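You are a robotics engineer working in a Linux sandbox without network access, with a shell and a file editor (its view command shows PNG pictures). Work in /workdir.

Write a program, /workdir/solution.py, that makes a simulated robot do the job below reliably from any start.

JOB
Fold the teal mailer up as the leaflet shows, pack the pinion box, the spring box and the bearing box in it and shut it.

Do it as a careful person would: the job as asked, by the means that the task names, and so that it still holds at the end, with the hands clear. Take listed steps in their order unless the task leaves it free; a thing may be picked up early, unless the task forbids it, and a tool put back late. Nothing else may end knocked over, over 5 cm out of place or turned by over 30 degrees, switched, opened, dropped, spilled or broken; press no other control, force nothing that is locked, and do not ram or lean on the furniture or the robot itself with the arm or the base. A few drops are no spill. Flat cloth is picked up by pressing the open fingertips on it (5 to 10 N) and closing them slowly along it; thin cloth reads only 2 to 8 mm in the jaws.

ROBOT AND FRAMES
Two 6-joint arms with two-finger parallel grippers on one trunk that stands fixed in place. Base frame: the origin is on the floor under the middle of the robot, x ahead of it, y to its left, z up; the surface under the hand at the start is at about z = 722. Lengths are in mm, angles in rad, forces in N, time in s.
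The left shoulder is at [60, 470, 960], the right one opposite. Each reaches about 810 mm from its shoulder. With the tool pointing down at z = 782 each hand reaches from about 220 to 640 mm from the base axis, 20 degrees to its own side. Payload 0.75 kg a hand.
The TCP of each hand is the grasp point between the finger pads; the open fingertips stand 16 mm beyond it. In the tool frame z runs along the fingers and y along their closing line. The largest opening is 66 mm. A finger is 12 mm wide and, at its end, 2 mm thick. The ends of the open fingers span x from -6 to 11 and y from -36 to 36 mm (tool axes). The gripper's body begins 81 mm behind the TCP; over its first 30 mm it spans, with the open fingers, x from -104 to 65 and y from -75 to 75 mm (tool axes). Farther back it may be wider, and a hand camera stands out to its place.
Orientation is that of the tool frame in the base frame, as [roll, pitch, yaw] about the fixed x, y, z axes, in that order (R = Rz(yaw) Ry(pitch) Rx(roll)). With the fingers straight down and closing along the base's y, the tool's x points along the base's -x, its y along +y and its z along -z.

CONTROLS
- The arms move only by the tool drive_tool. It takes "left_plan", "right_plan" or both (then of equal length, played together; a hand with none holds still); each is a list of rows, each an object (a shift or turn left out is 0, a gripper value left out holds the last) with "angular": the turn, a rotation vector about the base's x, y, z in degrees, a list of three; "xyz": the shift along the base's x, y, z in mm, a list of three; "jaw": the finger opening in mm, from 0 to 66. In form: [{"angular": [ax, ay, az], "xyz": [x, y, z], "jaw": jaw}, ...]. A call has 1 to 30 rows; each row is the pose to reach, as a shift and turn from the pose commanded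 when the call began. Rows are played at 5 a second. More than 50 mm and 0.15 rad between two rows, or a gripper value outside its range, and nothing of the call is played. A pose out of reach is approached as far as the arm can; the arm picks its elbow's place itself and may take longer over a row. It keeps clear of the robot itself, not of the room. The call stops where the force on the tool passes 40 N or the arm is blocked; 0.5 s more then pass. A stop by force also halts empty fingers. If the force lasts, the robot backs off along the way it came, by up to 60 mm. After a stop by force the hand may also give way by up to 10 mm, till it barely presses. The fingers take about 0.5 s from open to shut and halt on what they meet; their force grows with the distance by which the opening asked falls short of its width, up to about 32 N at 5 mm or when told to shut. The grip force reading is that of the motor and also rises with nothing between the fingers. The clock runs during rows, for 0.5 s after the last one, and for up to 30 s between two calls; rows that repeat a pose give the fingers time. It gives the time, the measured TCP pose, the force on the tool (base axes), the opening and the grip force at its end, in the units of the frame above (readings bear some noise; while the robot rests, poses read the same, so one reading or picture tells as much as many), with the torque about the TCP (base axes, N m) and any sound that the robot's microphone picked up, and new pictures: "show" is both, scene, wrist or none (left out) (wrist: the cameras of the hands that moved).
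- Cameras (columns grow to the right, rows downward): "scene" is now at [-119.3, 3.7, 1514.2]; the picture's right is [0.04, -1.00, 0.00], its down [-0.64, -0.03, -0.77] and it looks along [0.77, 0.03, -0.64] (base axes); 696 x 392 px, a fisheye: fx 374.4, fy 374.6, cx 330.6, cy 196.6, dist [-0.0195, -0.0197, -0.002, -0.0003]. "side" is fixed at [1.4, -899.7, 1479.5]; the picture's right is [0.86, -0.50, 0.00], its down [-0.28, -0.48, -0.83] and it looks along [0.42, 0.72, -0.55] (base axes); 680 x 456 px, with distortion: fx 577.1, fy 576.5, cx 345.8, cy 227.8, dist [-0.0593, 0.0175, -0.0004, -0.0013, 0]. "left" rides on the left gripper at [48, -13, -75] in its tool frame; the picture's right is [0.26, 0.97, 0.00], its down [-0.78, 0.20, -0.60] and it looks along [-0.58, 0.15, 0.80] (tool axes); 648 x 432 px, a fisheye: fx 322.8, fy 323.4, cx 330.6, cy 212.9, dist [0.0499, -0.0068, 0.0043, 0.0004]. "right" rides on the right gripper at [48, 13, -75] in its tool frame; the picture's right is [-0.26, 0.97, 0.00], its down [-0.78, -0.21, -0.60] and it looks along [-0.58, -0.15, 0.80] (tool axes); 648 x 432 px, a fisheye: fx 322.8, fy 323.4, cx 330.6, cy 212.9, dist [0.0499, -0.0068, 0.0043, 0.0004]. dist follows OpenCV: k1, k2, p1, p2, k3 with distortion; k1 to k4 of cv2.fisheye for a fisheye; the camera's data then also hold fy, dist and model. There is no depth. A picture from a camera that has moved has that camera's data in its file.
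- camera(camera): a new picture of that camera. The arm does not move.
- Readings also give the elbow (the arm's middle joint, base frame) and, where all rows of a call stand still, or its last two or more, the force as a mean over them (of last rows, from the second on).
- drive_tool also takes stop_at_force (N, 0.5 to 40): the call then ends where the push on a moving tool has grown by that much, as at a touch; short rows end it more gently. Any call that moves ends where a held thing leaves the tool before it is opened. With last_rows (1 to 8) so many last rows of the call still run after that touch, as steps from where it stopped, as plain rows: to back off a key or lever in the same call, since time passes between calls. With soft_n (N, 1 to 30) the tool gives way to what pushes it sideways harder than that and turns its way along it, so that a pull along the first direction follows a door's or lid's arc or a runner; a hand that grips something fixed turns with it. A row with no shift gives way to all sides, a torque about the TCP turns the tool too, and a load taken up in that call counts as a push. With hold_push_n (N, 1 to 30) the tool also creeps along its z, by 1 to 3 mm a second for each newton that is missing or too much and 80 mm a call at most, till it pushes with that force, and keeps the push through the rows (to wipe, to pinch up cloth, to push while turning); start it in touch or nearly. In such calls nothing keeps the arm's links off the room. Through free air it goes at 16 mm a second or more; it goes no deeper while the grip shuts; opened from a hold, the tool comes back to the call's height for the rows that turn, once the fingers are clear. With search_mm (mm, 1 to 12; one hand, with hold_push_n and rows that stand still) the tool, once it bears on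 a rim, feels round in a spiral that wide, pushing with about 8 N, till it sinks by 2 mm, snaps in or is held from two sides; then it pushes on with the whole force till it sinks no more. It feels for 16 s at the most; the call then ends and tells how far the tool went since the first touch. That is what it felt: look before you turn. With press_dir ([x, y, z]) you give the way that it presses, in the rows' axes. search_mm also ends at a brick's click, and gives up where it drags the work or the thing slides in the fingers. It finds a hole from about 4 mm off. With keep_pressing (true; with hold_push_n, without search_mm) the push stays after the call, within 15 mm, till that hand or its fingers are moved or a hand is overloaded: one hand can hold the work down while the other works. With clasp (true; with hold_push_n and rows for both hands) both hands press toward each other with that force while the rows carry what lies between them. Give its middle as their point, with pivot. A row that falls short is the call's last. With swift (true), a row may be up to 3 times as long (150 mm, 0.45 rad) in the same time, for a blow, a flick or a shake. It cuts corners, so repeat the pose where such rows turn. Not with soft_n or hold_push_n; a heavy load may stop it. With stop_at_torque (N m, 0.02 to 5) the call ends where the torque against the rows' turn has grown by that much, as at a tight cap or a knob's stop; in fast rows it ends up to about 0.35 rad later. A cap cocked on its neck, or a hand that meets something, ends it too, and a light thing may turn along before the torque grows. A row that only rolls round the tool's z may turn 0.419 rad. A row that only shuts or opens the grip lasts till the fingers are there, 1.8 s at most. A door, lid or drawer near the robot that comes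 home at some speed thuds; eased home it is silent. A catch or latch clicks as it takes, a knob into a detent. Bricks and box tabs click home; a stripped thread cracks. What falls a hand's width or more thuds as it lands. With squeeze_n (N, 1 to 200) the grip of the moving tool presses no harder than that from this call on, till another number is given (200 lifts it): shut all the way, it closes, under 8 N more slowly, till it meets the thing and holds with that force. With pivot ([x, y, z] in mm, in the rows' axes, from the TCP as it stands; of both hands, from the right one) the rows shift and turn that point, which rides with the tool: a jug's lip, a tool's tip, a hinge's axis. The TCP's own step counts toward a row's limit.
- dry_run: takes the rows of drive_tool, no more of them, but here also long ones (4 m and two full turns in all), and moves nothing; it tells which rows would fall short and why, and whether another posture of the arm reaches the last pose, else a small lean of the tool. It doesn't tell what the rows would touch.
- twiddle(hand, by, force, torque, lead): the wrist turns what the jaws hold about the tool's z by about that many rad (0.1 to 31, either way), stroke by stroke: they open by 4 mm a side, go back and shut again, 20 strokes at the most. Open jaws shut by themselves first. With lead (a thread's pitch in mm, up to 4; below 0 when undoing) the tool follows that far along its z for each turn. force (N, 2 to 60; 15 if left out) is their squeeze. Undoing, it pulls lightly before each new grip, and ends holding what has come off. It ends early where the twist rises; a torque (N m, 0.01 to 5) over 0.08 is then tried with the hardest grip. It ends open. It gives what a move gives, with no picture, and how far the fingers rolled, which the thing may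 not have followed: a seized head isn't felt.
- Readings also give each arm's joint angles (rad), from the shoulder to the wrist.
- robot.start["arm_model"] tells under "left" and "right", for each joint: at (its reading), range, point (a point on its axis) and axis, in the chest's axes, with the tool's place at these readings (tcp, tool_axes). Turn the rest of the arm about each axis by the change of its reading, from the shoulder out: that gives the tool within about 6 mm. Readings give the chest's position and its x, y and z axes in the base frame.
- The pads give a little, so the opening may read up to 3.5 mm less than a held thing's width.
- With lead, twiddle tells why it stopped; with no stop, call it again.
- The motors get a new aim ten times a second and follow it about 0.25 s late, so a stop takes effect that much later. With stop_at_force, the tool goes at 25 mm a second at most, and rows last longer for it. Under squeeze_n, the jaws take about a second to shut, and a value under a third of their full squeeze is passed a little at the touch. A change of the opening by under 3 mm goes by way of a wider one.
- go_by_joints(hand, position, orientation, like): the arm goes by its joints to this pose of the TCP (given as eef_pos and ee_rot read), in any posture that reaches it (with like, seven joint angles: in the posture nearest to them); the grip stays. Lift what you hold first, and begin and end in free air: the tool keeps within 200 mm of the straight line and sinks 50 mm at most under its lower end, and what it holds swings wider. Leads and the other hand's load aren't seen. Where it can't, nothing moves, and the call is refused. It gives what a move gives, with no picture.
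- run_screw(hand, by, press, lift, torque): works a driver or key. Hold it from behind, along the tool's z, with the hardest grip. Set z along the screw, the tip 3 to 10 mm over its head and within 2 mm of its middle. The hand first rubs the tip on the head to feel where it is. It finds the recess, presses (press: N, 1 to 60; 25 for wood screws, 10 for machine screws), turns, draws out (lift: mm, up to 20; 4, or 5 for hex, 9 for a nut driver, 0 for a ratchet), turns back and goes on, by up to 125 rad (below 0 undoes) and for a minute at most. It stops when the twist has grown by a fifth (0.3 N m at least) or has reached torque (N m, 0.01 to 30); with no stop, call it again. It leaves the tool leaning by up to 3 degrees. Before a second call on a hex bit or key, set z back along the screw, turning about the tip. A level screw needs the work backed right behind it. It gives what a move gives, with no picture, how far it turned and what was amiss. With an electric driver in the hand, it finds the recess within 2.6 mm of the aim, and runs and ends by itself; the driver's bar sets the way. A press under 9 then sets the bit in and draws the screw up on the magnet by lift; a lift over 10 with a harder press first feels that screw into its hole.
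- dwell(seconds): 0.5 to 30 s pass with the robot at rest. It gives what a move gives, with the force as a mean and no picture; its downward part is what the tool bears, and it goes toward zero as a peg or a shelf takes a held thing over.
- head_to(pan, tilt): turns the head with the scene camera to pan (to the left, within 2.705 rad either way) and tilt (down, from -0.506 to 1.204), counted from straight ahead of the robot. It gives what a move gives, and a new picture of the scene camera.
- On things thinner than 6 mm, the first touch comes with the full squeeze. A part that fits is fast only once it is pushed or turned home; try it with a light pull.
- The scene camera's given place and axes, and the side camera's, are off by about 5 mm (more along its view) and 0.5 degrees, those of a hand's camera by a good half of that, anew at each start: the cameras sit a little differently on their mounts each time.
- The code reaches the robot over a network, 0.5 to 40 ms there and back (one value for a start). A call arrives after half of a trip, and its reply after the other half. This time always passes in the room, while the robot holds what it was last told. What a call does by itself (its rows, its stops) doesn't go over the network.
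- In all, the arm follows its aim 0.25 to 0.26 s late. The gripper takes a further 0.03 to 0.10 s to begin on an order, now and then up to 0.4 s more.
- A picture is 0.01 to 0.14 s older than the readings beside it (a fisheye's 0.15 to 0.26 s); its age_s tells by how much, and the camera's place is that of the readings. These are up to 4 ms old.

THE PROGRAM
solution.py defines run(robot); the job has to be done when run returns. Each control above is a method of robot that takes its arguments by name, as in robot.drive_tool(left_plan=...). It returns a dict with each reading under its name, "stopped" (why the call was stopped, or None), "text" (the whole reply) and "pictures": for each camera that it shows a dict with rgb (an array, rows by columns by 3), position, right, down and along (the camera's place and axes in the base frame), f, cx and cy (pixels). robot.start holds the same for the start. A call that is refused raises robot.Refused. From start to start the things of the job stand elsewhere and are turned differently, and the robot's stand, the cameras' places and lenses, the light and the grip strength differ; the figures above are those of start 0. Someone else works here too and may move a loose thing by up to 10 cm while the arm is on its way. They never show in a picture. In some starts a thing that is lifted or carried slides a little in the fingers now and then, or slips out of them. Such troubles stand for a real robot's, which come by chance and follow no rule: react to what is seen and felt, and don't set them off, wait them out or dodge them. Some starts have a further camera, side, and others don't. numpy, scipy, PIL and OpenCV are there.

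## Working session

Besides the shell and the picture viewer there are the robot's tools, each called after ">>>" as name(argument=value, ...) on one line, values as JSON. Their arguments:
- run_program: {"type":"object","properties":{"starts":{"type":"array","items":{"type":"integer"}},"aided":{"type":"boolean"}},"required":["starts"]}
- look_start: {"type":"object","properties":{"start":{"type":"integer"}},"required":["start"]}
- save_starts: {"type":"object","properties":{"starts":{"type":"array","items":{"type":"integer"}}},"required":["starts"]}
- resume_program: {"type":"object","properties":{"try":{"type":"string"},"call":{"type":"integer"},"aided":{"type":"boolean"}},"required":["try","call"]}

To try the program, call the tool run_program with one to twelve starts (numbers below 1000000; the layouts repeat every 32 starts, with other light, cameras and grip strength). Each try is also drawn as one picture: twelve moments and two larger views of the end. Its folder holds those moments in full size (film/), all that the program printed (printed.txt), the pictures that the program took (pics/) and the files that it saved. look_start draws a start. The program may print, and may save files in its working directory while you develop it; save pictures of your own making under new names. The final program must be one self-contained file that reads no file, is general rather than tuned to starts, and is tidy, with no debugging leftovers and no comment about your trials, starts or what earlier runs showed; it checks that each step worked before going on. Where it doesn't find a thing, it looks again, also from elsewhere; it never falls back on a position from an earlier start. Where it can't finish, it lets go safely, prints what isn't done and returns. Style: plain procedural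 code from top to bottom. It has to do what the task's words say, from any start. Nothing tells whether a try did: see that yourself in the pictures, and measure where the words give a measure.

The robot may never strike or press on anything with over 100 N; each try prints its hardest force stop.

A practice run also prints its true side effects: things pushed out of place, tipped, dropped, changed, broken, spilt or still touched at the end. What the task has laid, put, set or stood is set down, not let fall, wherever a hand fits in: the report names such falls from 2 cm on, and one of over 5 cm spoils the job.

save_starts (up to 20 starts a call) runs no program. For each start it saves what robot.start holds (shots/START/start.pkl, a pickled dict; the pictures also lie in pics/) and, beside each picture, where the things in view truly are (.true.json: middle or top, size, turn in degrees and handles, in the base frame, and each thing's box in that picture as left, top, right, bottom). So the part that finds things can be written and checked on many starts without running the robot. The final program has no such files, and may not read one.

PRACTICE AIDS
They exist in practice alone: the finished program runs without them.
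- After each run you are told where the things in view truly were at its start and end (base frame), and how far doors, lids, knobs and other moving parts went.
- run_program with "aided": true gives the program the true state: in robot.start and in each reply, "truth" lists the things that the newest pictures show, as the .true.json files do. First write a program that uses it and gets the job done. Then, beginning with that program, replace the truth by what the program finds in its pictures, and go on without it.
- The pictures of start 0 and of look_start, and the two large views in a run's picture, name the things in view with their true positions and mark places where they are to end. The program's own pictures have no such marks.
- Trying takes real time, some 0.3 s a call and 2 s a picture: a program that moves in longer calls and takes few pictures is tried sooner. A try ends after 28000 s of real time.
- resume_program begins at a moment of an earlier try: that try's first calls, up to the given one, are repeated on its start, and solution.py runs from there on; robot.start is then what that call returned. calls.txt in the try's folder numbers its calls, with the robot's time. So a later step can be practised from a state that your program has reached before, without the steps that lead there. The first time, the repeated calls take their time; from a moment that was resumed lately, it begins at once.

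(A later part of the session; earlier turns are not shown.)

```bash
cd /workdir; cat dev/model.py; cat dev/main.py; cat dev/drv.py
```

```text
from core import *

# ---------------------------------------------------------------- the mailer
# Its frame: x toward the lid, y to the left of that, the origin on the table under the middle of the base.
X, Y, Z = np.eye(3)
HINGES = {"front": ("base", -X, 51.5), "back": ("base", X, 51.5), "lid": ("back", X, 112.5), "tuck": ("lid", X, 212)}
SIDES = {"left": 1, "right": -1}
for side, out in (("left", Y), ("right", -Y)):
    HINGES.update({side + " front ear": ("front", out, 79.5), side + " back ear": ("back", out, 79.5),
                   side + " wing": ("lid", out, 72.5), side + " outer": ("base", out, 83.3),
                   side + " top": (side + " outer", out, 144.5), side + " inner": (side + " top", out, 151.5)})


def panel_frame(name, angles):
    """Turn and shift that take a panel from the flat blank to its folded place."""
    if name == "base":
        return np.eye(3), np.zeros(3)
    parent, out, distance = HINGES[name]
    R0, t0 = panel_frame(parent, angles)
    R, at = rotmat(np.cross(out, Z) * rad(angles.get(name, 0))), out * distance + 1.5 * Z
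    return R0 @ R, t0 + R0 @ (at - R @ at)


def axes_from(along, closing):
    return np.column_stack([np.cross(closing, along), closing, along])
from job import *

# ---------------------------------------------------------------- the steps
VIEWPOINTS = {"left": ((0, 60, -90, 0, 0), (60, 0, 0, 0, 0), (30, 60, -90, 42, 90), (30, 30, 90, 0, 0),
                       (-20, 0, 0, 15, 90), (60, 60, -100, 42, -90), (40, 0, 180, 0, 0)),
              "right": ((0, -30, 75, 10, 0), (30, -60, 85, 42, 90), (60, -60, 10, 0, 0), (30, -140, 90, 18, 180),
                        (30, -60, 90, 42, -90), (0, -120, 0, 10, -90))}


def find_blank(robot):
    for pan, tilt in ((0.1, 0.95), (0.5, 0.85), (-0.4, 0.85), (0.1, 0.6)):
        robot.head_to(pan=pan, tilt=tilt)
        scene = pictures(robot, "scene")[0]
        set_frame((400, 120), 0)
        if search_mailer(scene, np.arange(-180, 180, 6)) > 0.55:
            fit([scene], {"place": [10, 10, 5], "scene": CALIBRATION["scene"]})
            return scene
    raise Trouble("the blank is not to be seen")


def look_round(robot, hand):
    """Pictures of the blank from one hand in several postures."""
    views = []
    for dx, dy, *way in VIEWPOINTS[hand]:
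        R = orient(*way)
        spot = np.clip(BOX["at"], [340, 100 if hand == "left" else 0, 0], [365, 200 if hand == "left" else 120, 999]) + [dx, dy, 0]
        P = spot - R @ ([48, 0, -75] + 250 * np.array([-0.6, 0, 0.8]))
        try:
            move(robot, step=45, **{hand: [(P + max(0, 300 - P[0]) * X, R, 66, None, True)]})
        except Trouble:
            continue
        views += pictures(robot, hand)
    ARM[hand]["mount"][:3] = find_fingers(views)
    park(robot, hand)
    return views


def survey(robot):
    """Finds the blank, measures the errors of arms and cameras on its outline, and notes where the tray is."""
    park(robot, "left", "right")
    for _ in range(3):
        scene = find_blank(robot)
        views = look_round(robot, "left") + look_round(robot, "right")
        if np.mean(np.abs(pictures(robot, "scene")[0]["votes"] - scene["votes"])[scene["votes"] > 0] > 1) < 0.04:
            break
    share = fit(views + [scene], CALIBRATION, (25, 15, 8, 5, 3, 2, 2)).sum(1)
    calibrated(robot, views + [scene], share)
    places = np.array([seek_part(robot, name)[:2] for name in SIZES])
    slope, level = np.polyfit(places[:, 0], places[:, 1], 1)
    ends = places[:, 0].mean() + np.array([-230, -135, 125, 220])
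    ROOM["tray"] = ends, slope * ends + level + 50 * np.hypot(1, slope) - [95, 0, 0, 95]
    ROOM["far"] = max(596, max((BOX["axes"] @ [*corner, 0])[0] for name in PANELS for corner in OUTLINES[name]) + BOX["at"][0])


def calibrated(*a): pass


def insist(robot, complaint, done, step, *arguments, tries=3, changed={}):
    """Repeats a step till the pictures show that it has worked."""
    for _ in range(tries):
        if done():
            return
        try:
            step(robot, *arguments)
        except Trouble as trouble:
            print("Trying again:", trouble)
            back_off(robot)
            look(robot, "left", changed=changed)
    if not done():
        raise Trouble(complaint)


def bend(robot, name, least, step, *arguments, tries=4):
    insist(robot, "the %s panel springs back" % name, lambda: BOX["angles"][name] >= least, step, *arguments,
           tries=tries, changed={name: (-45, 105)})


def lay_out(robot):
    insist(robot, "the blank does not follow", lambda: lies_at((330, 85), 20), drag_by_ear, (330, 85), 20)


def back_wall(robot):
    bend(robot, "left inner", 7, clamp_lift, "left inner", 30 * X, 59.5, -1)
    bend(robot, "back", 80, fold_back_wall)


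def move_up(robot):
    insist(robot, "the mailer does not follow", lambda: lies_at((393, 85), 1, 17), drag_by_tuck, (389, 85), 1)


def front_wall(robot):
    bend(robot, "front", 7, clamp_lift, "front", 30 * Y, 61, 1, 35)
    bend(robot, "front", 78, fold_front_wall)
    unhold(robot)


def hold_for(robot, side):
    """The right hand holds the mailer down across from the side that the left one works on."""
    if side == "left":
        hold_base(robot, 0, np.clip(125 - BOX["at"][1], -70, -45), 82, 90)
    else:
        hold_wall(robot, "left", "right")


def ears(robot, side):
    hold_for(robot, side)
    bend(robot, side + " inner", 7, clamp_lift, side + " inner", -30 * X, 59.5, SIDES[side], 35)
    for wall in ("back", "front"):
        bend(robot, "%s %s ear" % (side, wall), 72, fold_ear, side, wall)


def latch(robot, side):
    hold_for(robot, side)
    bend(robot, side + " outer", 25, raise_flap, side)
    if side == "left":
        square_walls(robot)
    roll_flap(robot, side)


def side_wall(robot, side):
    insist(robot, "the side wall does not latch", lambda: side + " inner" in LATCHED, latch, side, changed={side + " outer": (0, 95)})
    unhold(robot)
    park(robot, "right")


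def turn(robot, side, goal, yaw, middle):
    insist(robot, "the mailer does not turn", lambda: lies_at(goal, yaw, 20, 8), turn_round, side, goal, yaw, middle)


def pack(robot):
    floor, free = 3, None
    for name in SIZES:
        for attempt in range(5):
            rank, R, pose = pick(robot, name)
            if rank and free is not None:
                R = rot_z(rad((free[2] - pose[2] + 90) % 180 - 90)) @ R
                move(robot, step=20, right=[over_part(free, TRAY_FLOOR + 40, R, 0), over_part(free, TRAY_FLOOR + 12, R, 0)])
                trim(robot, ["right"])
                move(robot, step=5, right=[over_part(free, TRAY_FLOOR + 4, R, jaw) for jaw in (0, 0, 66, 66, 66)])
                move(robot, step=25, right=[over_part(free, TRAY_FLOOR + 65, R, 66)])
            elif lay_in(robot, name, R, floor):
                floor, free = floor + HEIGHT, pose
                break
            park(robot, "right")
        else:
            raise Trouble("the %s does not arrive in the mailer" % name)
        park(robot, "right")


def wing(robot, side):
    other = "left" if side == "right" else "right"
    hold_wall(robot, other, other, -10, 81, 60, 24) if side == "left" else hold_wall(robot, other, other)
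    bend(robot, side + " wing", 87, fold_wing, side)
    if side == "right":
        unhold(robot)
        park(robot, "left")


def close(robot):
    bend(robot, "tuck", 30, bend_tuck)
    insist(robot, "the lid does not stay shut", lambda: BOX["angles"]["lid"] > 85 and BOX["angles"]["tuck"] > 80, shut_lid, tries=1)
    unhold(robot)
    park(robot, "right")


STEPS = (("finding the blank and the boxes", survey), ("laying the blank out", lay_out), ("the back wall", back_wall),
         ("moving the mailer up", move_up), ("the front wall", front_wall),
         ("the left ears", ears, "left"), ("the left wall", side_wall, "left"),
         ("turning the mailer round", turn, "left", (384, 115), 177, (368, 147)),
         ("the right ears", ears, "right"), ("the right wall", side_wall, "right"),
         ("turning it toward the tray", turn, "right", (362, 85), 90, (375, 100)), ("packing the boxes", pack),
         ("turning it back", turn, "left", (387, 100), 0, (375, 95)),
         ("the right wing", wing, "right"), ("the left wing", wing, "left"), ("shutting the lid", close))
"""dev driver: runs main.STEPS with logging, marks, truth comparison"""
import pickle, os, time, traceback
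import core, see, find, job, main
from main import *
np.set_printoptions(suppress=True,precision=1,linewidth=200)
G={'n':0,'true':{},'gauge':np.zeros(3),'pics':{}}; OPT={'override':False}
NAMES={'front wall':'front','back wall':'back','lid':'lid','tuck flap':'tuck'}
for sd in SIDES: NAMES.update({sd+' front ear':sd+' front ear',sd+' back ear':sd+' back ear',sd+' lid wing':sd+' wing',sd+' outer wall':sd+' outer',sd+' wall top':sd+' top',sd+' inner wall':sd+' inner'})
def short(n): return ''.join(w[0] for w in n.split()).upper() if ' ' in n else n
def absorb(r):
    fresh={}
    for t in r.get('truth',[]) or []:
        k=t['name'].replace('teal mailer ','')
        if 'now' in t and k in NAMES: fresh[NAMES[k]]=t['now']
        elif t['name']=='teal mailer': fresh['pose']=np.array([*t['centre'][:2],t['yaw']+90.]); fresh['tilt']=t['tilt']
        elif t['name'] in SIZES: fresh[t['name']]=(t['centre'],t['yaw'],t['tilt'])
    G['true'].update(fresh); G['fresh']=fresh; G.setdefault('stamp',{}).update({k:G['n'] for k in fresh})
class Spy:
    def __init__(s,robot): s.rb=robot; s.start=robot.start; s.last=robot.start; s.Refused=robot.Refused
    def __getattr__(s,k):
        def f(**kw):
            r=getattr(s.rb,k)(**kw); G['n']+=1; s.last=r; absorb(r); G['clock']=r.get('clock',G.get('clock'))
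            for c,p in (r.get('pictures') or {}).items(): p['call']=G['n']
            open('texts.txt','a').write('#### %d %s\n%s\n'%(G['n'],k,r['text'].split('truth')[0][:2500]))
            for l in r['text'].split('\n'):
                if k not in('camera','head_to') and l and not l.startswith(('left_','right_','clock','chest','head pan','truth','left joints','right joints','stops so')): print('   NOTE',G['n'],l[:170])
            return r
        return f
def pose_error():
    e=np.r_[BOX['at'][:2],BOX['yaw']]-G['true']['pose']-G['gauge']; e[2]=(e[2]+180)%360-180; return e
def moved():
    T=G['true']; L=G.setdefault('said',{}); out=[]
    for k in HINGES:
        if k in T and abs(T[k]-L.get(k,0))>=3: out.append('%s=%.0f'%(short(k),T[k])); L[k]=T[k]
    return ' '.join(out)
def say(r,t,h='right'):
    e=''
    if 'pose' in G.get('fresh',{}):
        e=-pose_error(); e[:2]=BOX['axes'][:2,:2].T@e[:2]; e='box(%.0f,%.0f,%.0f)'%tuple(e)+(' tilt%d'%G['true']['tilt'] if G['true']['tilt']>1 else '')
    print('  ',G['n'],t,np.round(tip_now(h)).astype(int),'F',np.round(BOX['axes'].T@ARM[h]['force']).astype(int),'j%.0f'%ARM[h]['width'],moved(),e,flush=True)
def slim(views): return [{k:(np.zeros(6) if k=='wobble' else v) for k,v in w.items() if k not in('colour','hidden','votes')} for w in views]
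def seen(r,views,before,changed,share):
    T={k:v for k,v in G['true'].items() if G['stamp'][k]>=G['n']-len(views)}
    if 'pose' in G['true'] and 'side' in r.start['pictures'] and any(k not in T for k in [*changed,'pose']):
        r.camera(camera='side'); T.update(G['fresh'])
    A=BOX['angles']; o='  %d look %s (%.0f,%.0f,%.0f) s%.2f'%(G['n'],''.join(v['name'][0] for v in views),*BOX['at'][:2],BOX['yaw'],share)
    pickle.dump(dict(views=slim(views),before=before,changed=changed,true=dict(T),old=dict(G['true']),gauge=G['gauge'],arm=ARM,head=HEAD,latched=LATCHED,after=(BOX['at'],BOX['yaw'],A)),open('look%03d.pkl'%G['n'],'wb'))
    if 'pose' not in T: print(o,' '.join('%s=%.0f'%(short(k),A[k]) for k in A if k in changed or abs(A[k]-before[2][k])>5),flush=True); return
    e=pose_error(); bad={k:A[k]-T[k] for k in HINGES if k in T and k not in LATCHED and abs(A[k]-T[k])>5}
    print(o,'err',e,' '.join('%s=%.0f/%.0f'%(short(k),A[k],T.get(k,np.nan)) for k in A if k in changed or k in bad),'|',moved(),flush=True)
    if OPT['override']:
        if np.linalg.norm(e[:2])>6 or abs(e[2])>3: print('   OVERRIDE pose'); set_frame(BOX['at'][:2]-e[:2],BOX['yaw']-e[2])
        for k in HINGES:
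            if k in T and k not in LATCHED and (k in bad or k in changed): A[k]=T[k]
def spotted(r,name,score,pose):
    T=G['true'].get(name); print('  %d spotted %s %.2f'%(G['n'],name,score),pose,T)
def calibrated(r,views,share):
    pickle.dump(dict(views=slim(views),true=dict(G['true']),start={k:v for k,v in r.start.items() if k!='pictures'}),open('calib.pkl','wb'))
    if 'pose' in G['true']: G['gauge']=np.zeros(3); G['gauge']=pose_error()
    print('  calibrated',len(views),share,BOX['at'],'%.1f'%BOX['yaw'],'gauge',G['gauge'])
    for h in HANDS: print('   ',h,np.degrees(ARM[h]['offset']),ARM[h]['mount']*[1,1,1,57,57,57])
_trim=core.trim
def trim(r,hands,*a,**k):
    m0=[hand_pose(h,'goal')[0]-hand_pose(h)[0] for h in hands]; _trim(r,hands,*a,**k)
    for h,m in zip(hands,m0):
        if np.linalg.norm(m)>8 or np.linalg.norm(hand_pose(h,'goal')[0]-hand_pose(h)[0])>2.5: print('   trim',h,m,'->',hand_pose(h,'goal')[0]-hand_pose(h)[0])
for m in (find,job,main):
    for k in ('say','seen','spotted','calibrated','trim'): setattr(m,k,globals()[k])
STATE=dict(ARM=ARM,BOX=BOX,HEAD=HEAD,ROOM=ROOM,LATCHED=LATCHED,G=G)
def mark(name): pickle.dump(STATE,open('%s.pkl'%name,'wb')); print('MARK',name,'call',G['n'],'t=%.0f'%(G.get('clock') or 0),flush=True)
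def restore(path):
    for k,v in pickle.load(open('/workdir/runs/%s.pkl'%path,'rb')).items(): STATE[k].clear(); STATE[k].update(v)
def drive(robot,first=0,last=99,resume=None,override=False):
    import sys; out=sys.stdout; sys.stdout=open('log.txt','w')
    r=Spy(robot); OPT['override']=override; t0=time.time()
    if resume: restore(resume)
    else: begin(r); absorb(robot.start)
    for i,(what,step,*args) in list(enumerate(main.STEPS))[first:last+1]:
        print('==',i,what,flush=True)
        try: step(r,*args)
        except Exception as e:
            print('TROUBLE',repr(e),'at',' < '.join('%s:%d'%(f.name,f.lineno) for f in traceback.extract_tb(e.__traceback__)[::-1][:6])); r.camera(camera='scene'); print(moved()); break
        mark('m%d'%i)
    sys.stdout.close(); sys.stdout=out; L=open('log.txt').read().split('\n')
    print('\n'.join([l[:110] for l in L if l.startswith(('Trying','TROUBLE'))][-4:]+[l for l in L if l.startswith('MARK')][-1:]))
    print('real %.0f s, cpu %.0f s'%(time.time()-t0,time.process_time())); return r
```

```bash
cd /workdir; sed -n 1,300p dev/job.py
```

```text
from find import *


def say(*a): pass


# ---------------------------------------------------------------- moving about the mailer
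ROOM = {}
PARK = {"left": (np.array([350.0, 290, 985]), orient(-75, 0)), "right": (np.array([350.0, -250, 985]), orient(75, 0))}


def tip_to(p, R, jaw=None, push=None, finger=0.0, free=False):
    """A leg that takes a fingertip (finger mm along the closing line) to p, all in the mailer's frame."""
    M = BOX["axes"]
    return BOX["at"] + M @ (np.array(p, float) - R @ (TIP + finger * Y)), M @ R, jaw, None if push is None else M @ push, free


def tip_now(hand, finger=0.0):
    P, R = hand_pose(hand)
    return BOX["axes"].T @ (P + R @ (TIP + finger * Y) - BOX["at"])


def on_panel(name, p, angles=None):
    turn, shift = panel_frame(name, angles or BOX["angles"])
    return turn @ np.array(p, float) + shift


def park(robot, *hands):
    move(robot, step=40, **{hand: [(*PARK[hand], 66, None, True)] for hand in hands})


def arrive(robot, hand, hover, via=(), changed={}):
    """Goes to a hover pose and looks from there; follows a mailer that isn't where it was."""
    for _ in range(3):
        leg = hover()
        move(robot, step=40, **{hand: [*via, leg]})
        look(robot, hand, changed=changed)
        if np.linalg.norm(hover()[0] - leg[0]) < 15:
            return
        via = ()
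    raise Trouble("the mailer does not lie still")


def within_room(at, yaw):
    """The nearest place where the mailer, turned that way, keeps off the leaflet and the tray."""
    points = np.vstack([on_panel(name, [*corner, 0]) for name in PANELS for corner in OUTLINES[name]]) @ rot_z(rad(yaw)).T
    x, low = min(at[0], ROOM["far"] - points[:, 0].max()), points[points[:, 2] < 30]
    return np.array([x, max(at[1], (np.interp(x + low[:, 0], *ROOM["tray"]) + 9 - low[:, 1]).max())])


def lies_at(goal, yaw, reach=14, turn=6):
    return np.linalg.norm(BOX["at"][:2] - within_room(goal, yaw)) < reach and abs(BOX["yaw"] - yaw) < turn


def carry(robot, leg, goal, yaw, middle=None):
    """Slides the gripped mailer over the table; leg gives the grip in the mailer's frame."""
    start, yaw0, way = BOX["at"][:2], BOX["yaw"], []
    shares, places = ([0, 1], [start, goal]) if middle is None else ([0, 0.35, 0.65, 1], [start, middle, middle, goal])
    count = int(np.clip(abs(yaw - yaw0) / 7, 10, 26))
    for t in np.arange(1, count + 1) / count:
        turned = yaw0 + (yaw - yaw0) * t
        set_frame(within_room([np.interp(t, shares, v) for v in zip(*places)], turned), turned)
        way.append(leg())
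    move(robot, step=14, left=way)


def press_down(robot, hand, p, R, hover, force):
    """The shut fingers press the mailer on the table, and stay there."""
    if "hold" in BOX and BOX["hold"][0] == hand and np.linalg.norm(tip_now(hand) - p) < 9:
        return
    unhold(robot)
    arrive(robot, hand, lambda: tip_to(p + hover, R, 0, free=True))
    move(robot, step=30, **{hand: [tip_to(p + 8 * Z, R)]})
    trim(robot, [hand], 2)
    move(robot, step=5, **{hand: [tip_to(p, R), tip_to(p, R, push=-force * Z)]})
    BOX["hold"] = hand, p, R


def hold_base(robot, x, y, heading, spin, force=20, tilt=46):
    R = orient(heading - BOX["yaw"], tilt, spin)
    press_down(robot, "right", np.array([x, y, 4.0]), R, 70 * Z - 30 * R[:, 2], force)


def hold_wall(robot, side, hand, x=-20, y=60, tilt=62, force=26):
    s = SIDES[side]
    press_down(robot, hand, np.array([x, s * y, 65.0]), orient(-90 * s, tilt, 90 * s), np.array([0, 30 * s, 50]), force)


def unhold(robot):
    if "hold" in BOX:
        hand, p, R = BOX.pop("hold")
        move(robot, step=20, **{hand: [tip_to(p + 6 * Z, R), tip_to(p + 15 * Z - 60 * R[:, 2], R), tip_to(p + 70 * Z - 80 * R[:, 2], R)]})


def back_off(robot):
    """The hands that aren't holding the mailer down let go, draw back and go aside."""
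    for hand in HANDS:
        P, R = hand_pose(hand)
        if hand != BOX.get("hold", [None])[0] and np.linalg.norm(P - PARK[hand][0]) > 40:
            jaw, drawn = min(66, ARM[hand]["width"] + 14), P - 50 * R[:, 2] + 20 * Z
            high = np.array([*drawn[:2], max(drawn[2], PARK[hand][0][2] - 30)])
            for way in ([(P + 3 * Z, R, jaw, None, False)] * 3, [(drawn, R, jaw, None, False)], [(high, R, jaw, None, False)]):
                try:
                    move(robot, step=15, squeeze_n=200, **{hand: way})
                except Trouble:
                    continue
            park(robot, hand)


# ---------------------------------------------------------------- lifting flat card
def clamp_lift(robot, name, across, length, flip=1, top=38):
    """One finger presses at the hinge, the other on the flap's edge; rolling the hand tips the flap up."""
    _, out, distance = HINGES[name]
    hinge, span = out * distance + across + 3 * Z, min(66, length + 10)
    inside, level, press = span - length - 2.5, np.degrees(2.4 / span), -18 * Z

    def leg(lift, tilt, jaw, width, push=None, free=False):
        R = orient(np.degrees(np.arctan2(-out[1], -out[0])), tilt, 90 * flip)
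        return tip_to(hinge - out * inside + lift * Z, R, jaw, push, flip * width / 2, free)

    arrive(robot, "left", lambda: leg(70, level, span, span, free=True))
    move(robot, step=30, left=[leg(6, level, span, span)])
    trim(robot, ["left"])
    move(robot, step=4, left=[leg(0, level, span, span), leg(0, level, span, span, press)])
    press = press + np.clip(ARM["left"]["force"][2] - 22, 0, 8) * Z
    move(robot, step=4, left=[leg(0, level, span - 14, span - 2.5, press)] * 2, squeeze_n=10)
    width = ARM["left"]["width"]
    say(robot, "clamped", "left")
    if width < span - 10.5:
        move(robot, step=15, squeeze_n=200, left=[leg(6, level, width, width), leg(60, level, span, span)])
        return
    move(robot, step=12, left=[leg(0, -t, span - 14, width, press) for t in np.linspace(0, top, 5)[1:]])
    say(robot, "rolled", "left")
    now = ARM["left"]["width"]
    move(robot, step=5, left=[leg(0, -top, span - 14, width)] * 2 + [leg(2, -top, now + 2, width), leg(6, -top, span, width)])
    move(robot, step=15, squeeze_n=200, left=[leg(15, -top, span, width), leg(60, 0, span, width)])
    look(robot, "left", changed={name: (0, 25)})


def ear_leg(lift, jaw=None, angle=0, free=False):
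    """Both fingers on the edges of the left back ear, clear above the slot beside it; it turns with the back wall."""
    turn, shift = panel_frame("back", {"back": angle})
    return tip_to(turn @ [81.7, 103, 5.2 + lift] + shift, turn @ orient(180, 2.5, -90), jaw, free=free)


def take_ear(robot):
    """Lifts the ear a little, if need be, and grips it across its width."""
    for attempt in range(4):
        if attempt or BOX["angles"]["left back ear"] < 12:
            clamp_lift(robot, "left back ear", 77 * X, 49.5, -1, 42)
        if BOX["angles"]["left back ear"] < 12:
            continue
        arrive(robot, "left", lambda: ear_leg(55, 66, free=True))
        move(robot, step=25, left=[ear_leg(4)])
        trim(robot, ["left"])
        move(robot, step=4, squeeze_n=20, left=[ear_leg(0, jaw) for jaw in (66, 46, 46)])
        say(robot, "ear held", "left")
        if 50 < ARM["left"]["width"] < 61:
            return
        move(robot, step=20, left=[ear_leg(2, 66), ear_leg(55)])
    raise Trouble("the ear slips from the fingers")


def drag_by_ear(robot, goal, yaw):
    take_ear(robot)
    carry(robot, lambda: ear_leg(3), goal, yaw)
    say(robot, "carried", "left")
    move(robot, step=20, squeeze_n=200, left=[ear_leg(1), ear_leg(1, 64), ear_leg(1, 64), ear_leg(20, 64), ear_leg(55, 66)])
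    look(robot, "left", "right")


def lift_by_ear(robot):
    take_ear(robot)
    move(robot, step=10, left=[ear_leg(1, None, angle) for angle in np.linspace(0, 50, 6)])
    say(robot, "lifted", "left")
    move(robot, step=12, squeeze_n=200, left=[ear_leg(1, None, 35), ear_leg(1, None, 22), ear_leg(2, 66, 22),
                                              ear_leg(2, 66, 22), ear_leg(70, 66, 22)])
    look(robot, "left", changed={"back": (0, 35)})


# ---------------------------------------------------------------- back wall and front wall
def on_wall(name, y, radius, angle):
    """A point on the outer face of the front or back wall, that far from its hinge."""
    out = HINGES[name][1]
    return on_panel(name, out * (51.5 + radius) + y * Y, {name: angle})


def crease(robot, wall, leg, finger=0.0):
    """Presses an overfolded wall ever harder, till it is bent so far that it will stay upright."""
    out, angle = HINGES[wall][1], 140
    for force in (10, 16, 21, 25, 28, 30, 30, 32, 32, 32):
        slant = out * np.sin(rad(angle + 5)) + Z * (1 - np.cos(rad(angle + 5)))
        move(robot, step=5, left=[leg(angle, -force * slant / np.linalg.norm(slant))] * 6)
        p = tip_now("left", finger)
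        angle = max(angle, np.degrees(np.arctan2(p[2] - 1.5, p @ out - 51.5)) + 3)
        say(robot, "crease %d %.0f" % (force, angle), "left")
        if angle >= 156.5 or np.linalg.norm(ARM["left"]["force"]) > 26:
            break
    return angle


def fold_back_wall(robot):
    """The shut fingers go under the tuck and sweep it over; then they slide down and crease the wall."""
    def leg(radius, angle, y=42, push=None, free=False):
        tilt = np.interp(angle, [10, 40, 120, 140], [45, 55, 55, 45])
        return tip_to(on_wall("back", y, radius, angle), orient(-105, tilt, -90), 0, push, 0, free)

    hold_base(robot, -35, -77, 82, 22, 18, 48)
    if BOX["angles"]["back"] < 12:
        lift_by_ear(robot)
    now = BOX["angles"]["back"]
    if now < 12:
        return
    move(robot, step=40, left=[leg(185, now + 25, 150, free=True), leg(182, max(7, now - 18), 100), leg(180, max(6, now - 18), 55)])
    sweep = ((178, 20), (175, 35), (172, 50), (170, 65), (168, 80), (165, 100), (150, 118))
    move(robot, step=22, left=[leg(radius, angle) for radius, angle in sweep if angle > now - 10])
    say(robot, "up", "left")
    move(robot, step=15, left=[leg(110, 128, 36), leg(75, 132, 30), leg(50, 134, 25), leg(50, 140, 25)])
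    angle = crease(robot, "back", lambda angle, push: leg(50, angle, 25, push))
    move(robot, step=15, left=[leg(50, angle, 25), leg(50, 132, 25), leg(100, 125, 36), leg(150, 112), leg(165, 95),
                               leg(168, 75), leg(180, 68, 150)])
    unhold(robot)
    park(robot, "left", "right")
    BOX["angles"].update({"right back ear": -30, "left back ear": -30, "right wing": -15})
    look(robot, "left", "right", changed={"back": (10, 105), "left back ear": (-45, 20), "right back ear": (-45, 5), "right wing": (-30, 5)})


def drag_by_tuck(robot, goal, yaw):
    def leg(lift, jaw=None, aside=0, free=False):
        return tip_to(on_panel("tuck", [244, 35 + aside, 1.5]) + lift * Z, orient(0, 0, 90), jaw, free=free)

    arrive(robot, "left", lambda: leg(0, 66, 75, True))
    move(robot, step=25, left=[leg(0), leg(0)])
    move(robot, left=[leg(0, 0)] * 2)
    say(robot, "tuck held", "left")
    carry(robot, lambda: leg(4), goal, yaw)
    move(robot, step=20, left=[leg(0), leg(0, 50), leg(0, 66), leg(0, 66, 110)])
    park(robot, "left")
    look(robot, "left", "right")


def fold_front_wall(robot):
    """The near finger's pad scoops the wall's upper edge; past the upright, its tip creases the wall."""
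    def leg(angle, push=None, back=0.0, lift=0.0, free=False):
        jaw, tilt = np.interp(angle, [60, 140], [66, 26]), np.interp(angle, [15, 90, 140], [3, 20, 33])
        p = on_wall("front", 22 if held > -62 else -19, 61 if angle < 70 else 49, angle)
        if angle < 70:
            p = p - rot_y(-rad(tilt)) @ Z * min(14, p[2] - 2.5)
        return tip_to(p - back * X + lift * Z, orient(0, tilt, 90), jaw, push, -jaw / 2, free)

    first, held = max(10, BOX["angles"]["front"] - 15), np.clip(110 - BOX["at"][1], -76, -52)
    hold_base(robot, 26, held, 78, 90, 22)
    arrive(robot, "left", lambda: leg(first, None, 4, 60, True))
    move(robot, step=30, left=[leg(first, None, 4, 6)])
    trim(robot, ["left"])
    move(robot, step=8, left=[leg(first, None, 4)] + [leg(a) for a in (12, 17, 24, 32, 45, 60, 75, 95) if a > first])
    say(robot, "up", "left")
    move(robot, step=12, left=[leg(120), leg(140)])
    angle = crease(robot, "front", leg, -13)
    move(robot, step=12, left=[leg(a) for a in (angle, 140, 120, 95, 75)] + [leg(75, None, 5, 70)])
    BOX["angles"].update({"right front ear": -35, "left front ear": -35})
    look(robot, "left", changed={"front": (5, 105), "left front ear": (-45, 5), "right front ear": (-45, 5)})


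def square_walls(robot):
    """Nudges the front wall, and the back wall by the tuck, to the upright."""
    def leg(x, z, free=False):
        return tip_to([x, 20, z], orient(0, 12, 90), 0, free=free)

    move(robot, step=40, left=[leg(-80, 150, True), leg(-80, 45)])
    move(robot, step=6, left=[leg(-51, 45)])
    say(robot, "front squared", "left")
    move(robot, step=30, left=[leg(-75, 45), leg(-75, 180), leg(-40, 245), leg(110, 245), leg(115, 200)])
    move(robot, step=12, left=[leg(25, 200)])
    say(robot, "back squared", "left")
    move(robot, step=30, left=[leg(70, 200), leg(70, 245)])
    park(robot, "left")
    look(robot, "left", changed={"back": (75, 100), "front": (75, 100)})


# ---------------------------------------------------------------- side walls
LEAN = 12


def fold_ear(robot, side, wall):
    """The shut fingers push an ear far round and keep it there a while, so that it stays square."""
    s, e, ear = SIDES[side], 1 if wall == "back" else -1, "%s %s ear" % (side, wall)

    def leg(angle, away=0, free=False):
        p = on_panel(ear, [e * 69.5, s * np.interp(angle, [10, 60], [120, 113.5]), -3], {wall: 88, ear: max(angle, 0)})
        p = p + min(angle, 0) * np.array([-e, s * 0.15, 0])
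        R = orient(s * np.interp(angle, [10, 120], [-102, -58] if wall == "back" else [-85, -86]), 50, s * e * 90)
        return tip_to(p + away * np.array([0, s * 0.6, 0.8]), R, 0, free=free)

    first = np.clip(BOX["angles"][ear] - 20, -55, 40)
    via = tip_to([-10, s * 165, 190], orient(-90 * s, 0, 0), 66, free=True)
    move(robot, step=40, left=[via, leg(first, 70, True), leg(first)])
    trim(robot, ["left"], 2)
    move(robot, step=12, left=[leg(a) for a in range(0, 121, 20) if a > first])
    move(robot, step=8, left=[leg(a) for a in (135, 144, 150, 150)])
```

```bash
cd /workdir; sed -n 300,580p dev/job.py
```

```text
    move(robot, step=8, left=[leg(a) for a in (135, 144, 150, 150)])
    say(robot, "ear over", "left")
    take_readings(robot.dwell(seconds=12))
    move(robot, step=15, left=[leg(a) for a in (130, 105, 80, 55)] + [leg(55, 90), via])
    BOX["angles"][ear] = 88
    look(robot, "left", changed={wall: (70, 97), ear: (-45, 100)})


def flap_leg(side, y, z, tilt, jaw, finger, lean, swing=0, push=None, free=False):
    """The outer (finger 1) or inner (-1) fingertip at y, z in the side flap's cross section."""
    s = SIDES[side]
    R = rot_y(-rad(lean)) @ orient((swing - 90) * s, tilt, 90 * s)
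    return tip_to([-12, s * y, z], R, jaw, push, -s * finger * jaw / 2, free)


def curl(radius, angle):
    """y, z of a point on the inner wall, bent that far from the upright outer wall."""
    bend, a = rad(min(angle, 90)), rad(angle)
    return (83.3 - 7 * np.sin(bend) - radius * np.sin(a) + 2 * np.cos(a), 62.7 + 7 * np.cos(bend) + radius * np.cos(a) + 2 * np.sin(a))


def raise_flap(robot, side):
    """Scoops the side flap up and curls it over once, so that it stays half raised."""
    def leg(y, z, free=False):
        return flap_leg(side, y, z, 45, 66, 1, np.interp(z, [30, 90], [0, 15]), free=free)

    def arc(angle, radius=112):
        return leg(83.3 + radius * np.cos(rad(angle)), 1.5 + radius * np.sin(rad(angle)))

    move(robot, step=40, left=[leg(230, 70, True), leg(222, 8)])
    trim(robot, ["left"], 2)
    move(robot, step=7, left=[leg(216, 2), arc(0.5, 113), arc(10), arc(20)])
    say(robot, "scooped", "left")
    move(robot, step=15, left=[arc(a) for a in (35, 50, 65, 80)] + [leg(*curl(43, 0))])
    move(robot, step=12, left=[leg(*curl(43, a)) for a in (25, 50, 75, 100)])
    say(robot, "curled", "left")
    move(robot, step=20, left=[leg(*curl(43, a)) for a in (70, 35, 0)] + [arc(70), arc(52), leg(185, 110), leg(185, 160)])
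    park(robot, "left")
    BOX["angles"].update({side + " top": 22, side + " inner": 22})
    look(robot, "left", changed={side + " outer": (0, 55)})


def roll_flap(robot, side):
    """The open jaws roll the inner wall over the ears and down; a pinch then snaps its tabs home."""
    def leg(y, z, jaw=66, finger=-1, tilt=10, push=None, free=False):
        return flap_leg(side, y, z, tilt, jaw, finger, LEAN, np.interp(y + 30 * (finger < 0), [110, 200], [0, 25]), push, free)

    move(robot, step=40, left=[leg(175, 160, 50, tilt=8, free=True), leg(165, 86, 50, tilt=8)])
    trim(robot, ["left"], 2)
    move(robot, step=15, left=[leg(135, 84, 50, tilt=8), leg(105, 86, tilt=8), leg(80, 88), leg(62, 85)])
    say(robot, "upright", "left")
    move(robot, step=8, left=[leg(54, 74), leg(50, 63), leg(98, 48, 60, 1)])
    say(robot, "die", "left")
    HEARD.clear()
    move(robot, step=6, left=[leg(87, 46, 48, 1, 5), leg(86, 38, 40, 1, 2), leg(86, 29, 31, 1, 0), leg(86, 17, 31, 1, 0)])
    say(robot, "down", "left")
    for _ in range(3):
        move(robot, step=3, squeeze_n=200, left=[leg(85.5, 18, jaw, 1, 0) for jaw in (25, 19, 13)])
        move(robot, step=3, left=[leg(80, 19, 0, 0, 0)] * 3)
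        say(robot, "pinched", "left")
        move(robot, step=2, left=[leg(80, 19, 0, 0, 0)] * 3 + [leg(80, 5, 0, 0, 0)], squeeze_n=10)
        say(robot, "dragged", "left")
        clicked = any("click" in sound for sound in HEARD)
        if clicked:
            break
    move(robot, step=8, left=[leg(80, 24, 30, 0, 0)] * 2 + [leg(80, 80, 30, 0, 0)], squeeze_n=200)
    if clicked:
        move(robot, step=8, left=[leg(78.5, 72, 0, 0, 0)])
        trim(robot, ["left"])
        move(robot, step=3, left=[leg(78.5, 64, 0, 0, 0, -9 * Z)] * 2)
        say(robot, "seated", "left")
    move(robot, step=20, left=[leg(80, 95, 30, 0, 0), leg(110, 150, 30, 0, 0)])
    park(robot, "left")
    outer, top, inner = [side + " " + part for part in ("outer", "top", "inner")]
    finished = {outer: 90, top: 92, inner: 88, side + " front ear": 90, side + " back ear": 90}
    BOX["angles"].update(finished)
    look(robot, "left", changed={outer: (0, 95)})
    if clicked and BOX["angles"][outer] > 80:
        BOX["angles"].update(finished)
        LATCHED.update(finished)
    else:
        look(robot, "left", changed={top: (0, 95), inner: (0, 95)})


def turn_round(robot, side, goal, yaw, middle):
    """Takes the mailer by a finished side wall and slides it round."""
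    def leg(z, jaw):
        return flap_leg(side, 80, z, 0, jaw, 0, LEAN)

    def above(free=False):
        return tip_to([-30, 0, 235], orient(-90 * SIDES[side], 0, 90 * SIDES[side]), 40, free=free)

    arrive(robot, "left", lambda: leg(150, 40), [above(True)])
    move(robot, step=30, left=[leg(75, 40)])
    trim(robot, ["left"], 2)
    move(robot, step=20, left=[leg(35, 40), leg(35, 0), leg(35, 0)])
    say(robot, "wall held", "left")
    carry(robot, lambda: leg(37, 0), goal, yaw, middle)
    say(robot, "turned", "left")
    move(robot, step=20, left=[leg(35, 0), leg(35, 40), leg(35, 40), leg(110, 40), above()])
    park(robot, "left")
    look(robot, "left", "right")


# ---------------------------------------------------------------- the lid
def fold_wing(robot, side):
    """One finger sweeps a wing forward, the other backs the lid; they pinch the crease and ease off."""
    s = SIDES[side]

    def leg(angle, force=0, away=0.0, jaw=None, free=False):
        jaw, a = jaw or np.interp(angle, [90, 120, 150], [62, 54, 30]), rad(angle)
        along, normal = np.array([-np.sin(a), s * np.cos(a), 0]), np.array([np.cos(a), s * np.sin(a), 0])
        rest = on_panel("lid", [166, 0, 1.5])[0]
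        x = np.interp(angle, [0, 40, 90, 120], [rest, rest - 6, rest - 5, 53]) if force else np.interp(angle, [60, 120], [rest, 53])
        p = np.array([x, s * 72.5, 116]) + np.interp(angle, [-60, 0], [46, 37]) * along + 2 * normal
        return tip_to(p + away * np.array([0, s * 0.8, 0.6]), orient(-90 * s, 55, 0), jaw, -force * normal, -s * jaw / 2, free)

    first = np.clip(BOX["angles"][side + " wing"] - 35, -60, 55)
    via = tip_to([0, 200 * s, 190], orient(-90 * s, 40, 0), 62, free=True)
    arrive(robot, side, lambda: leg(first, away=70, free=True), [via])
    move(robot, step=25, **{side: [leg(first)]})
    trim(robot, [side], 2)
    sweep = [leg(a, np.interp(a, [-30, 40, 130, 150], [0.1, 4, 4, 1])) for a in (-30, 0, 30, 60, 90, 110, 130, 150) if a > first]
    move(robot, step=10, **{side: sweep})
    say(robot, "wing 150", side)
    move(robot, step=8, **{side: [leg(163, jaw=15)] * 3})
    say(robot, "wing pinched", side)
    take_readings(robot.dwell(seconds=10))
    move(robot, step=4, **{side: [leg(a) for a in (150, 135, 120, 105, 90, 75, 60)]})
    move(robot, step=25, **{side: [leg(60, away=70), via, tip_to([0, 125 * s, 210], orient(-90 * s, 0, 0), 66, free=True)]})
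    BOX["angles"][side + " wing"] = 94
    look(robot, side, changed={"back": (82, 95), side + " wing": (-20, 105)})


def bend_tuck(robot):
    """Pinches the upright tuck and tips it forward."""
    def leg(lid, tuck, reach=12, jaw=0, aside=0, free=False):
        p = on_panel("tuck", [212 + reach, 15 + aside, 1.5], {"back": 88, "lid": lid, "tuck": tuck})
        return tip_to(p, orient(0, lid + tuck, 90), jaw, free=free)

    arrive(robot, "left", lambda: leg(0, 0, 30, 62, 95, True))
    move(robot, step=25, left=[leg(0, 0, 30, 62), leg(0, 0, 12, 62)])
    trim(robot, ["left"], 2)
    move(robot, step=20, left=[leg(0, 0)] * 2)
    say(robot, "tuck held", "left")
    move(robot, step=12, left=[leg(-t * 18, t * 100) for t in (0.25, 0.5, 0.75, 1, 1)])
    say(robot, "tuck bent", "left")
    move(robot, step=12, left=[leg(0, 72), leg(0, 70, 12, 44), leg(0, 62, 12, 44), leg(0, 60, 75, 44)])
    look(robot, "left", changed={"tuck": (0, 70)})


def shut_lid(robot):
    """The front finger draws the lid down by its tuck and steers that behind the front wall; the rear one presses it home."""
    def by_tuck(lid, tuck, tilt, jaw=66, force=0):
        p = on_panel("tuck", [240, 15, -0.5], {"back": 91, "lid": lid, "tuck": tuck})
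        toward = np.array([51.5, 15, 62.5]) - p
        return tip_to(p, orient(0, tilt, 90), jaw, force * toward / np.linalg.norm(toward), -jaw / 2)

    def by_both(lid, tuck, reach, span):
        angles = {"back": 88, "lid": lid, "tuck": tuck}
        front, rear = on_panel("tuck", [212 + reach, 15, 0], angles), on_panel("lid", [112.5 + span, 15, 0], angles)
        line = rear - front
        return tip_to((front + rear) / 2, orient(0, np.degrees(np.arctan2(line[2], line[0])), 90), np.linalg.norm(line), -2 * Z)

    def by_lid(lid, reach, tilt, jaw, force):
        turn, shift = panel_frame("lid", {"back": 91, "lid": lid})
        return tip_to(turn @ [112.5 + reach, 15, 0] + shift, orient(0, tilt, 90), jaw, force * turn[:, 2], jaw / 2)

    move(robot, step=30, left=[tip_to([0, 15, 235], orient(0, 30, 90), 66),
                               tip_to([50, 15, 225], orient(0, 20, 90), 66, finger=-33), by_tuck(-12, 49, 20)])
    trim(robot, ["left"], 2)
    move(robot, step=12, left=[by_tuck(5, 49, 15), by_tuck(22, 49, 10, 66, 1), by_tuck(36, 52, 3, 66, 1), by_tuck(42, 75, -3, 62, 2)])
    say(robot, "tuck 75", "left")
    for state in ((49, 96, 28, 54), (53, 108, 28, 60), (58, 115, 28, 62), (66, 115, 26, 64), (73, 110, 22, 66)):
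        move(robot, step=8, left=[by_both(*state)])
        say(robot, "corner %s" % (state,), "left")
    for state in ((72, 66, 15, 60, 2), (80, 70, 5, 66, 3), (90, 74, 0, 66, 4), (92, 74, 0, 66, 10)):
        move(robot, step=10, left=[by_lid(*state)])
        say(robot, "lid %s" % (state,), "left")
    move(robot, step=10, left=[tip_to([-20, 15, 160], orient(0, 0, 90), 66, finger=33)])
    move(robot, step=40, left=[tip_to([-10, 170, 170], orient(-90, 0, 0), 66, free=True), tip_to([-10, 190, 75], orient(-90, 15, 0), 66, free=True)])
    BOX["angles"].update(back=91, lid=91, tuck=88)
    look(robot, "left", changed={"lid": (0, 93), "tuck": (30, 95)})
    park(robot, "left")


# ---------------------------------------------------------------- packing
PARTS = {}


def over_part(pose, z, R, jaw, free=False):
    return np.array([pose[0], pose[1], z]) - R @ TIP, R, jaw, None, free


def grips(name, pose):
    """Ways to take a box, each as tool axes and the width between the pads: first across its width, then along its length."""
    heading, (length, width) = pose[2] % 180, SIZES[name]
    yield rot_y(rad(np.interp(pose[0], [255, 290], [7, 0]))) @ orient(heading, 18, 180), width
    for lean in (20, 33, 42):
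        yield orient(heading, lean, 0), width
    for lean in (20, 33, 42):
        if length < 60:
            yield orient(heading - 90, lean, 0), length


def reachable_grip(name, pose):
    for rank, (R, width) in enumerate(grips(name, pose)):
        try:
            for z in (TRAY_FLOOR, TRAY_FLOOR + 70):
                joints_for("right", *over_part(pose, z, R, 66)[:2])
            return rank, R, width
        except Trouble:
            continue
    raise Trouble("the %s is out of reach" % name)


def seek_part(robot, name):
    """Finds a box in the scene picture, else from the right hand at several places."""
    score, pose = find_part(pictures(robot, "scene")[0], name)
    for x, y in ((300, -150), (420, -150), (330, -30), (380, -280)):
        if score > 0.22:
            return pose
        move(robot, step=40, right=[(np.array([x, y, 985.0]), orient(0, 0), 66, None, True)])
        score, pose = max((find_part(view, name) for view in pictures(robot, "scene", "right")), key=lambda result: result[0])
    raise Trouble("the %s is not to be seen" % name)


def pick(robot, name):
    """Takes a box with the right hand, after a last look from just above it; gives the grip's rank and axes."""
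    pose = seek_part(robot, name)
    for _ in range(6):
        rank, R, width = reachable_grip(name, pose)
        move(robot, step=40, right=[over_part(pose, TRAY_FLOOR + 65, R, 66, True)])
        score, now = find_part(pictures(robot, "right")[0], name, middle=pose[:2], span=260)
        spotted(robot, name, score, now)
        if score < 0.3:
            park(robot, "right")
            now = seek_part(robot, name)
        moved, pose = np.linalg.norm(now[:2] - pose[:2]), now
        if score < 0.3 or moved > 10:
            continue
        rank, R, width = reachable_grip(name, pose)
        move(robot, step=25, right=[over_part(pose, TRAY_FLOOR + 26, R, 66)])
        trim(robot, ["right"])
        move(robot, step=8, squeeze_n=200, right=[over_part(pose, TRAY_FLOOR + 4, R, jaw) for jaw in (66, 66, width + 4, 0, 0)])
        say(robot, "picked", "right")
        if abs(ARM["right"]["width"] - width + 1.5) < 4:
            move(robot, step=15, right=[over_part(pose, TRAY_FLOOR + 40, R, 0)])
            return rank, R, pose
        move(robot, step=20, right=[over_part(pose, TRAY_FLOOR + 4, R, 66)] * 2 + [over_part(pose, TRAY_FLOOR + 65, R, 66)])
    raise Trouble("the %s cannot be gripped" % name)


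def lay_in(robot, name, R, floor):
    """Carries the held box over the front wall and sets it down in the middle; tells whether it arrived."""
    R = BOX["axes"].T @ R
    R = rot_z(np.arctan(R[0, 1] / R[1, 1])) @ R

    def leg(x, z, jaw=None):
        return tip_to([x, 0, z], R, jaw)

    move(robot, step=22, right=[leg(-110, 85), leg(-5, 85), leg(3, floor + 25)])
    held = ARM["right"]["width"] > SIZES[name][1] - 8
    if held:
        trim(robot, ["right"])
        move(robot, step=5, right=[leg(3, floor + 4)] * 2)
        say(robot, "set", "right")
        move(robot, right=[leg(3, floor + 4, 66)] * 3)
    move(robot, step=20, right=[leg(-5, 85, 66), leg(-10, 110, 66)])
    score, pose = find_part(pictures(robot, "right")[0], name, TABLE + floor, BOX["at"][:2], 120)
    spotted(robot, name, score, pose)
    move(robot, step=30, right=[leg(-110, 135)])
    return score > 0.3


def spotted(*a): pass
```

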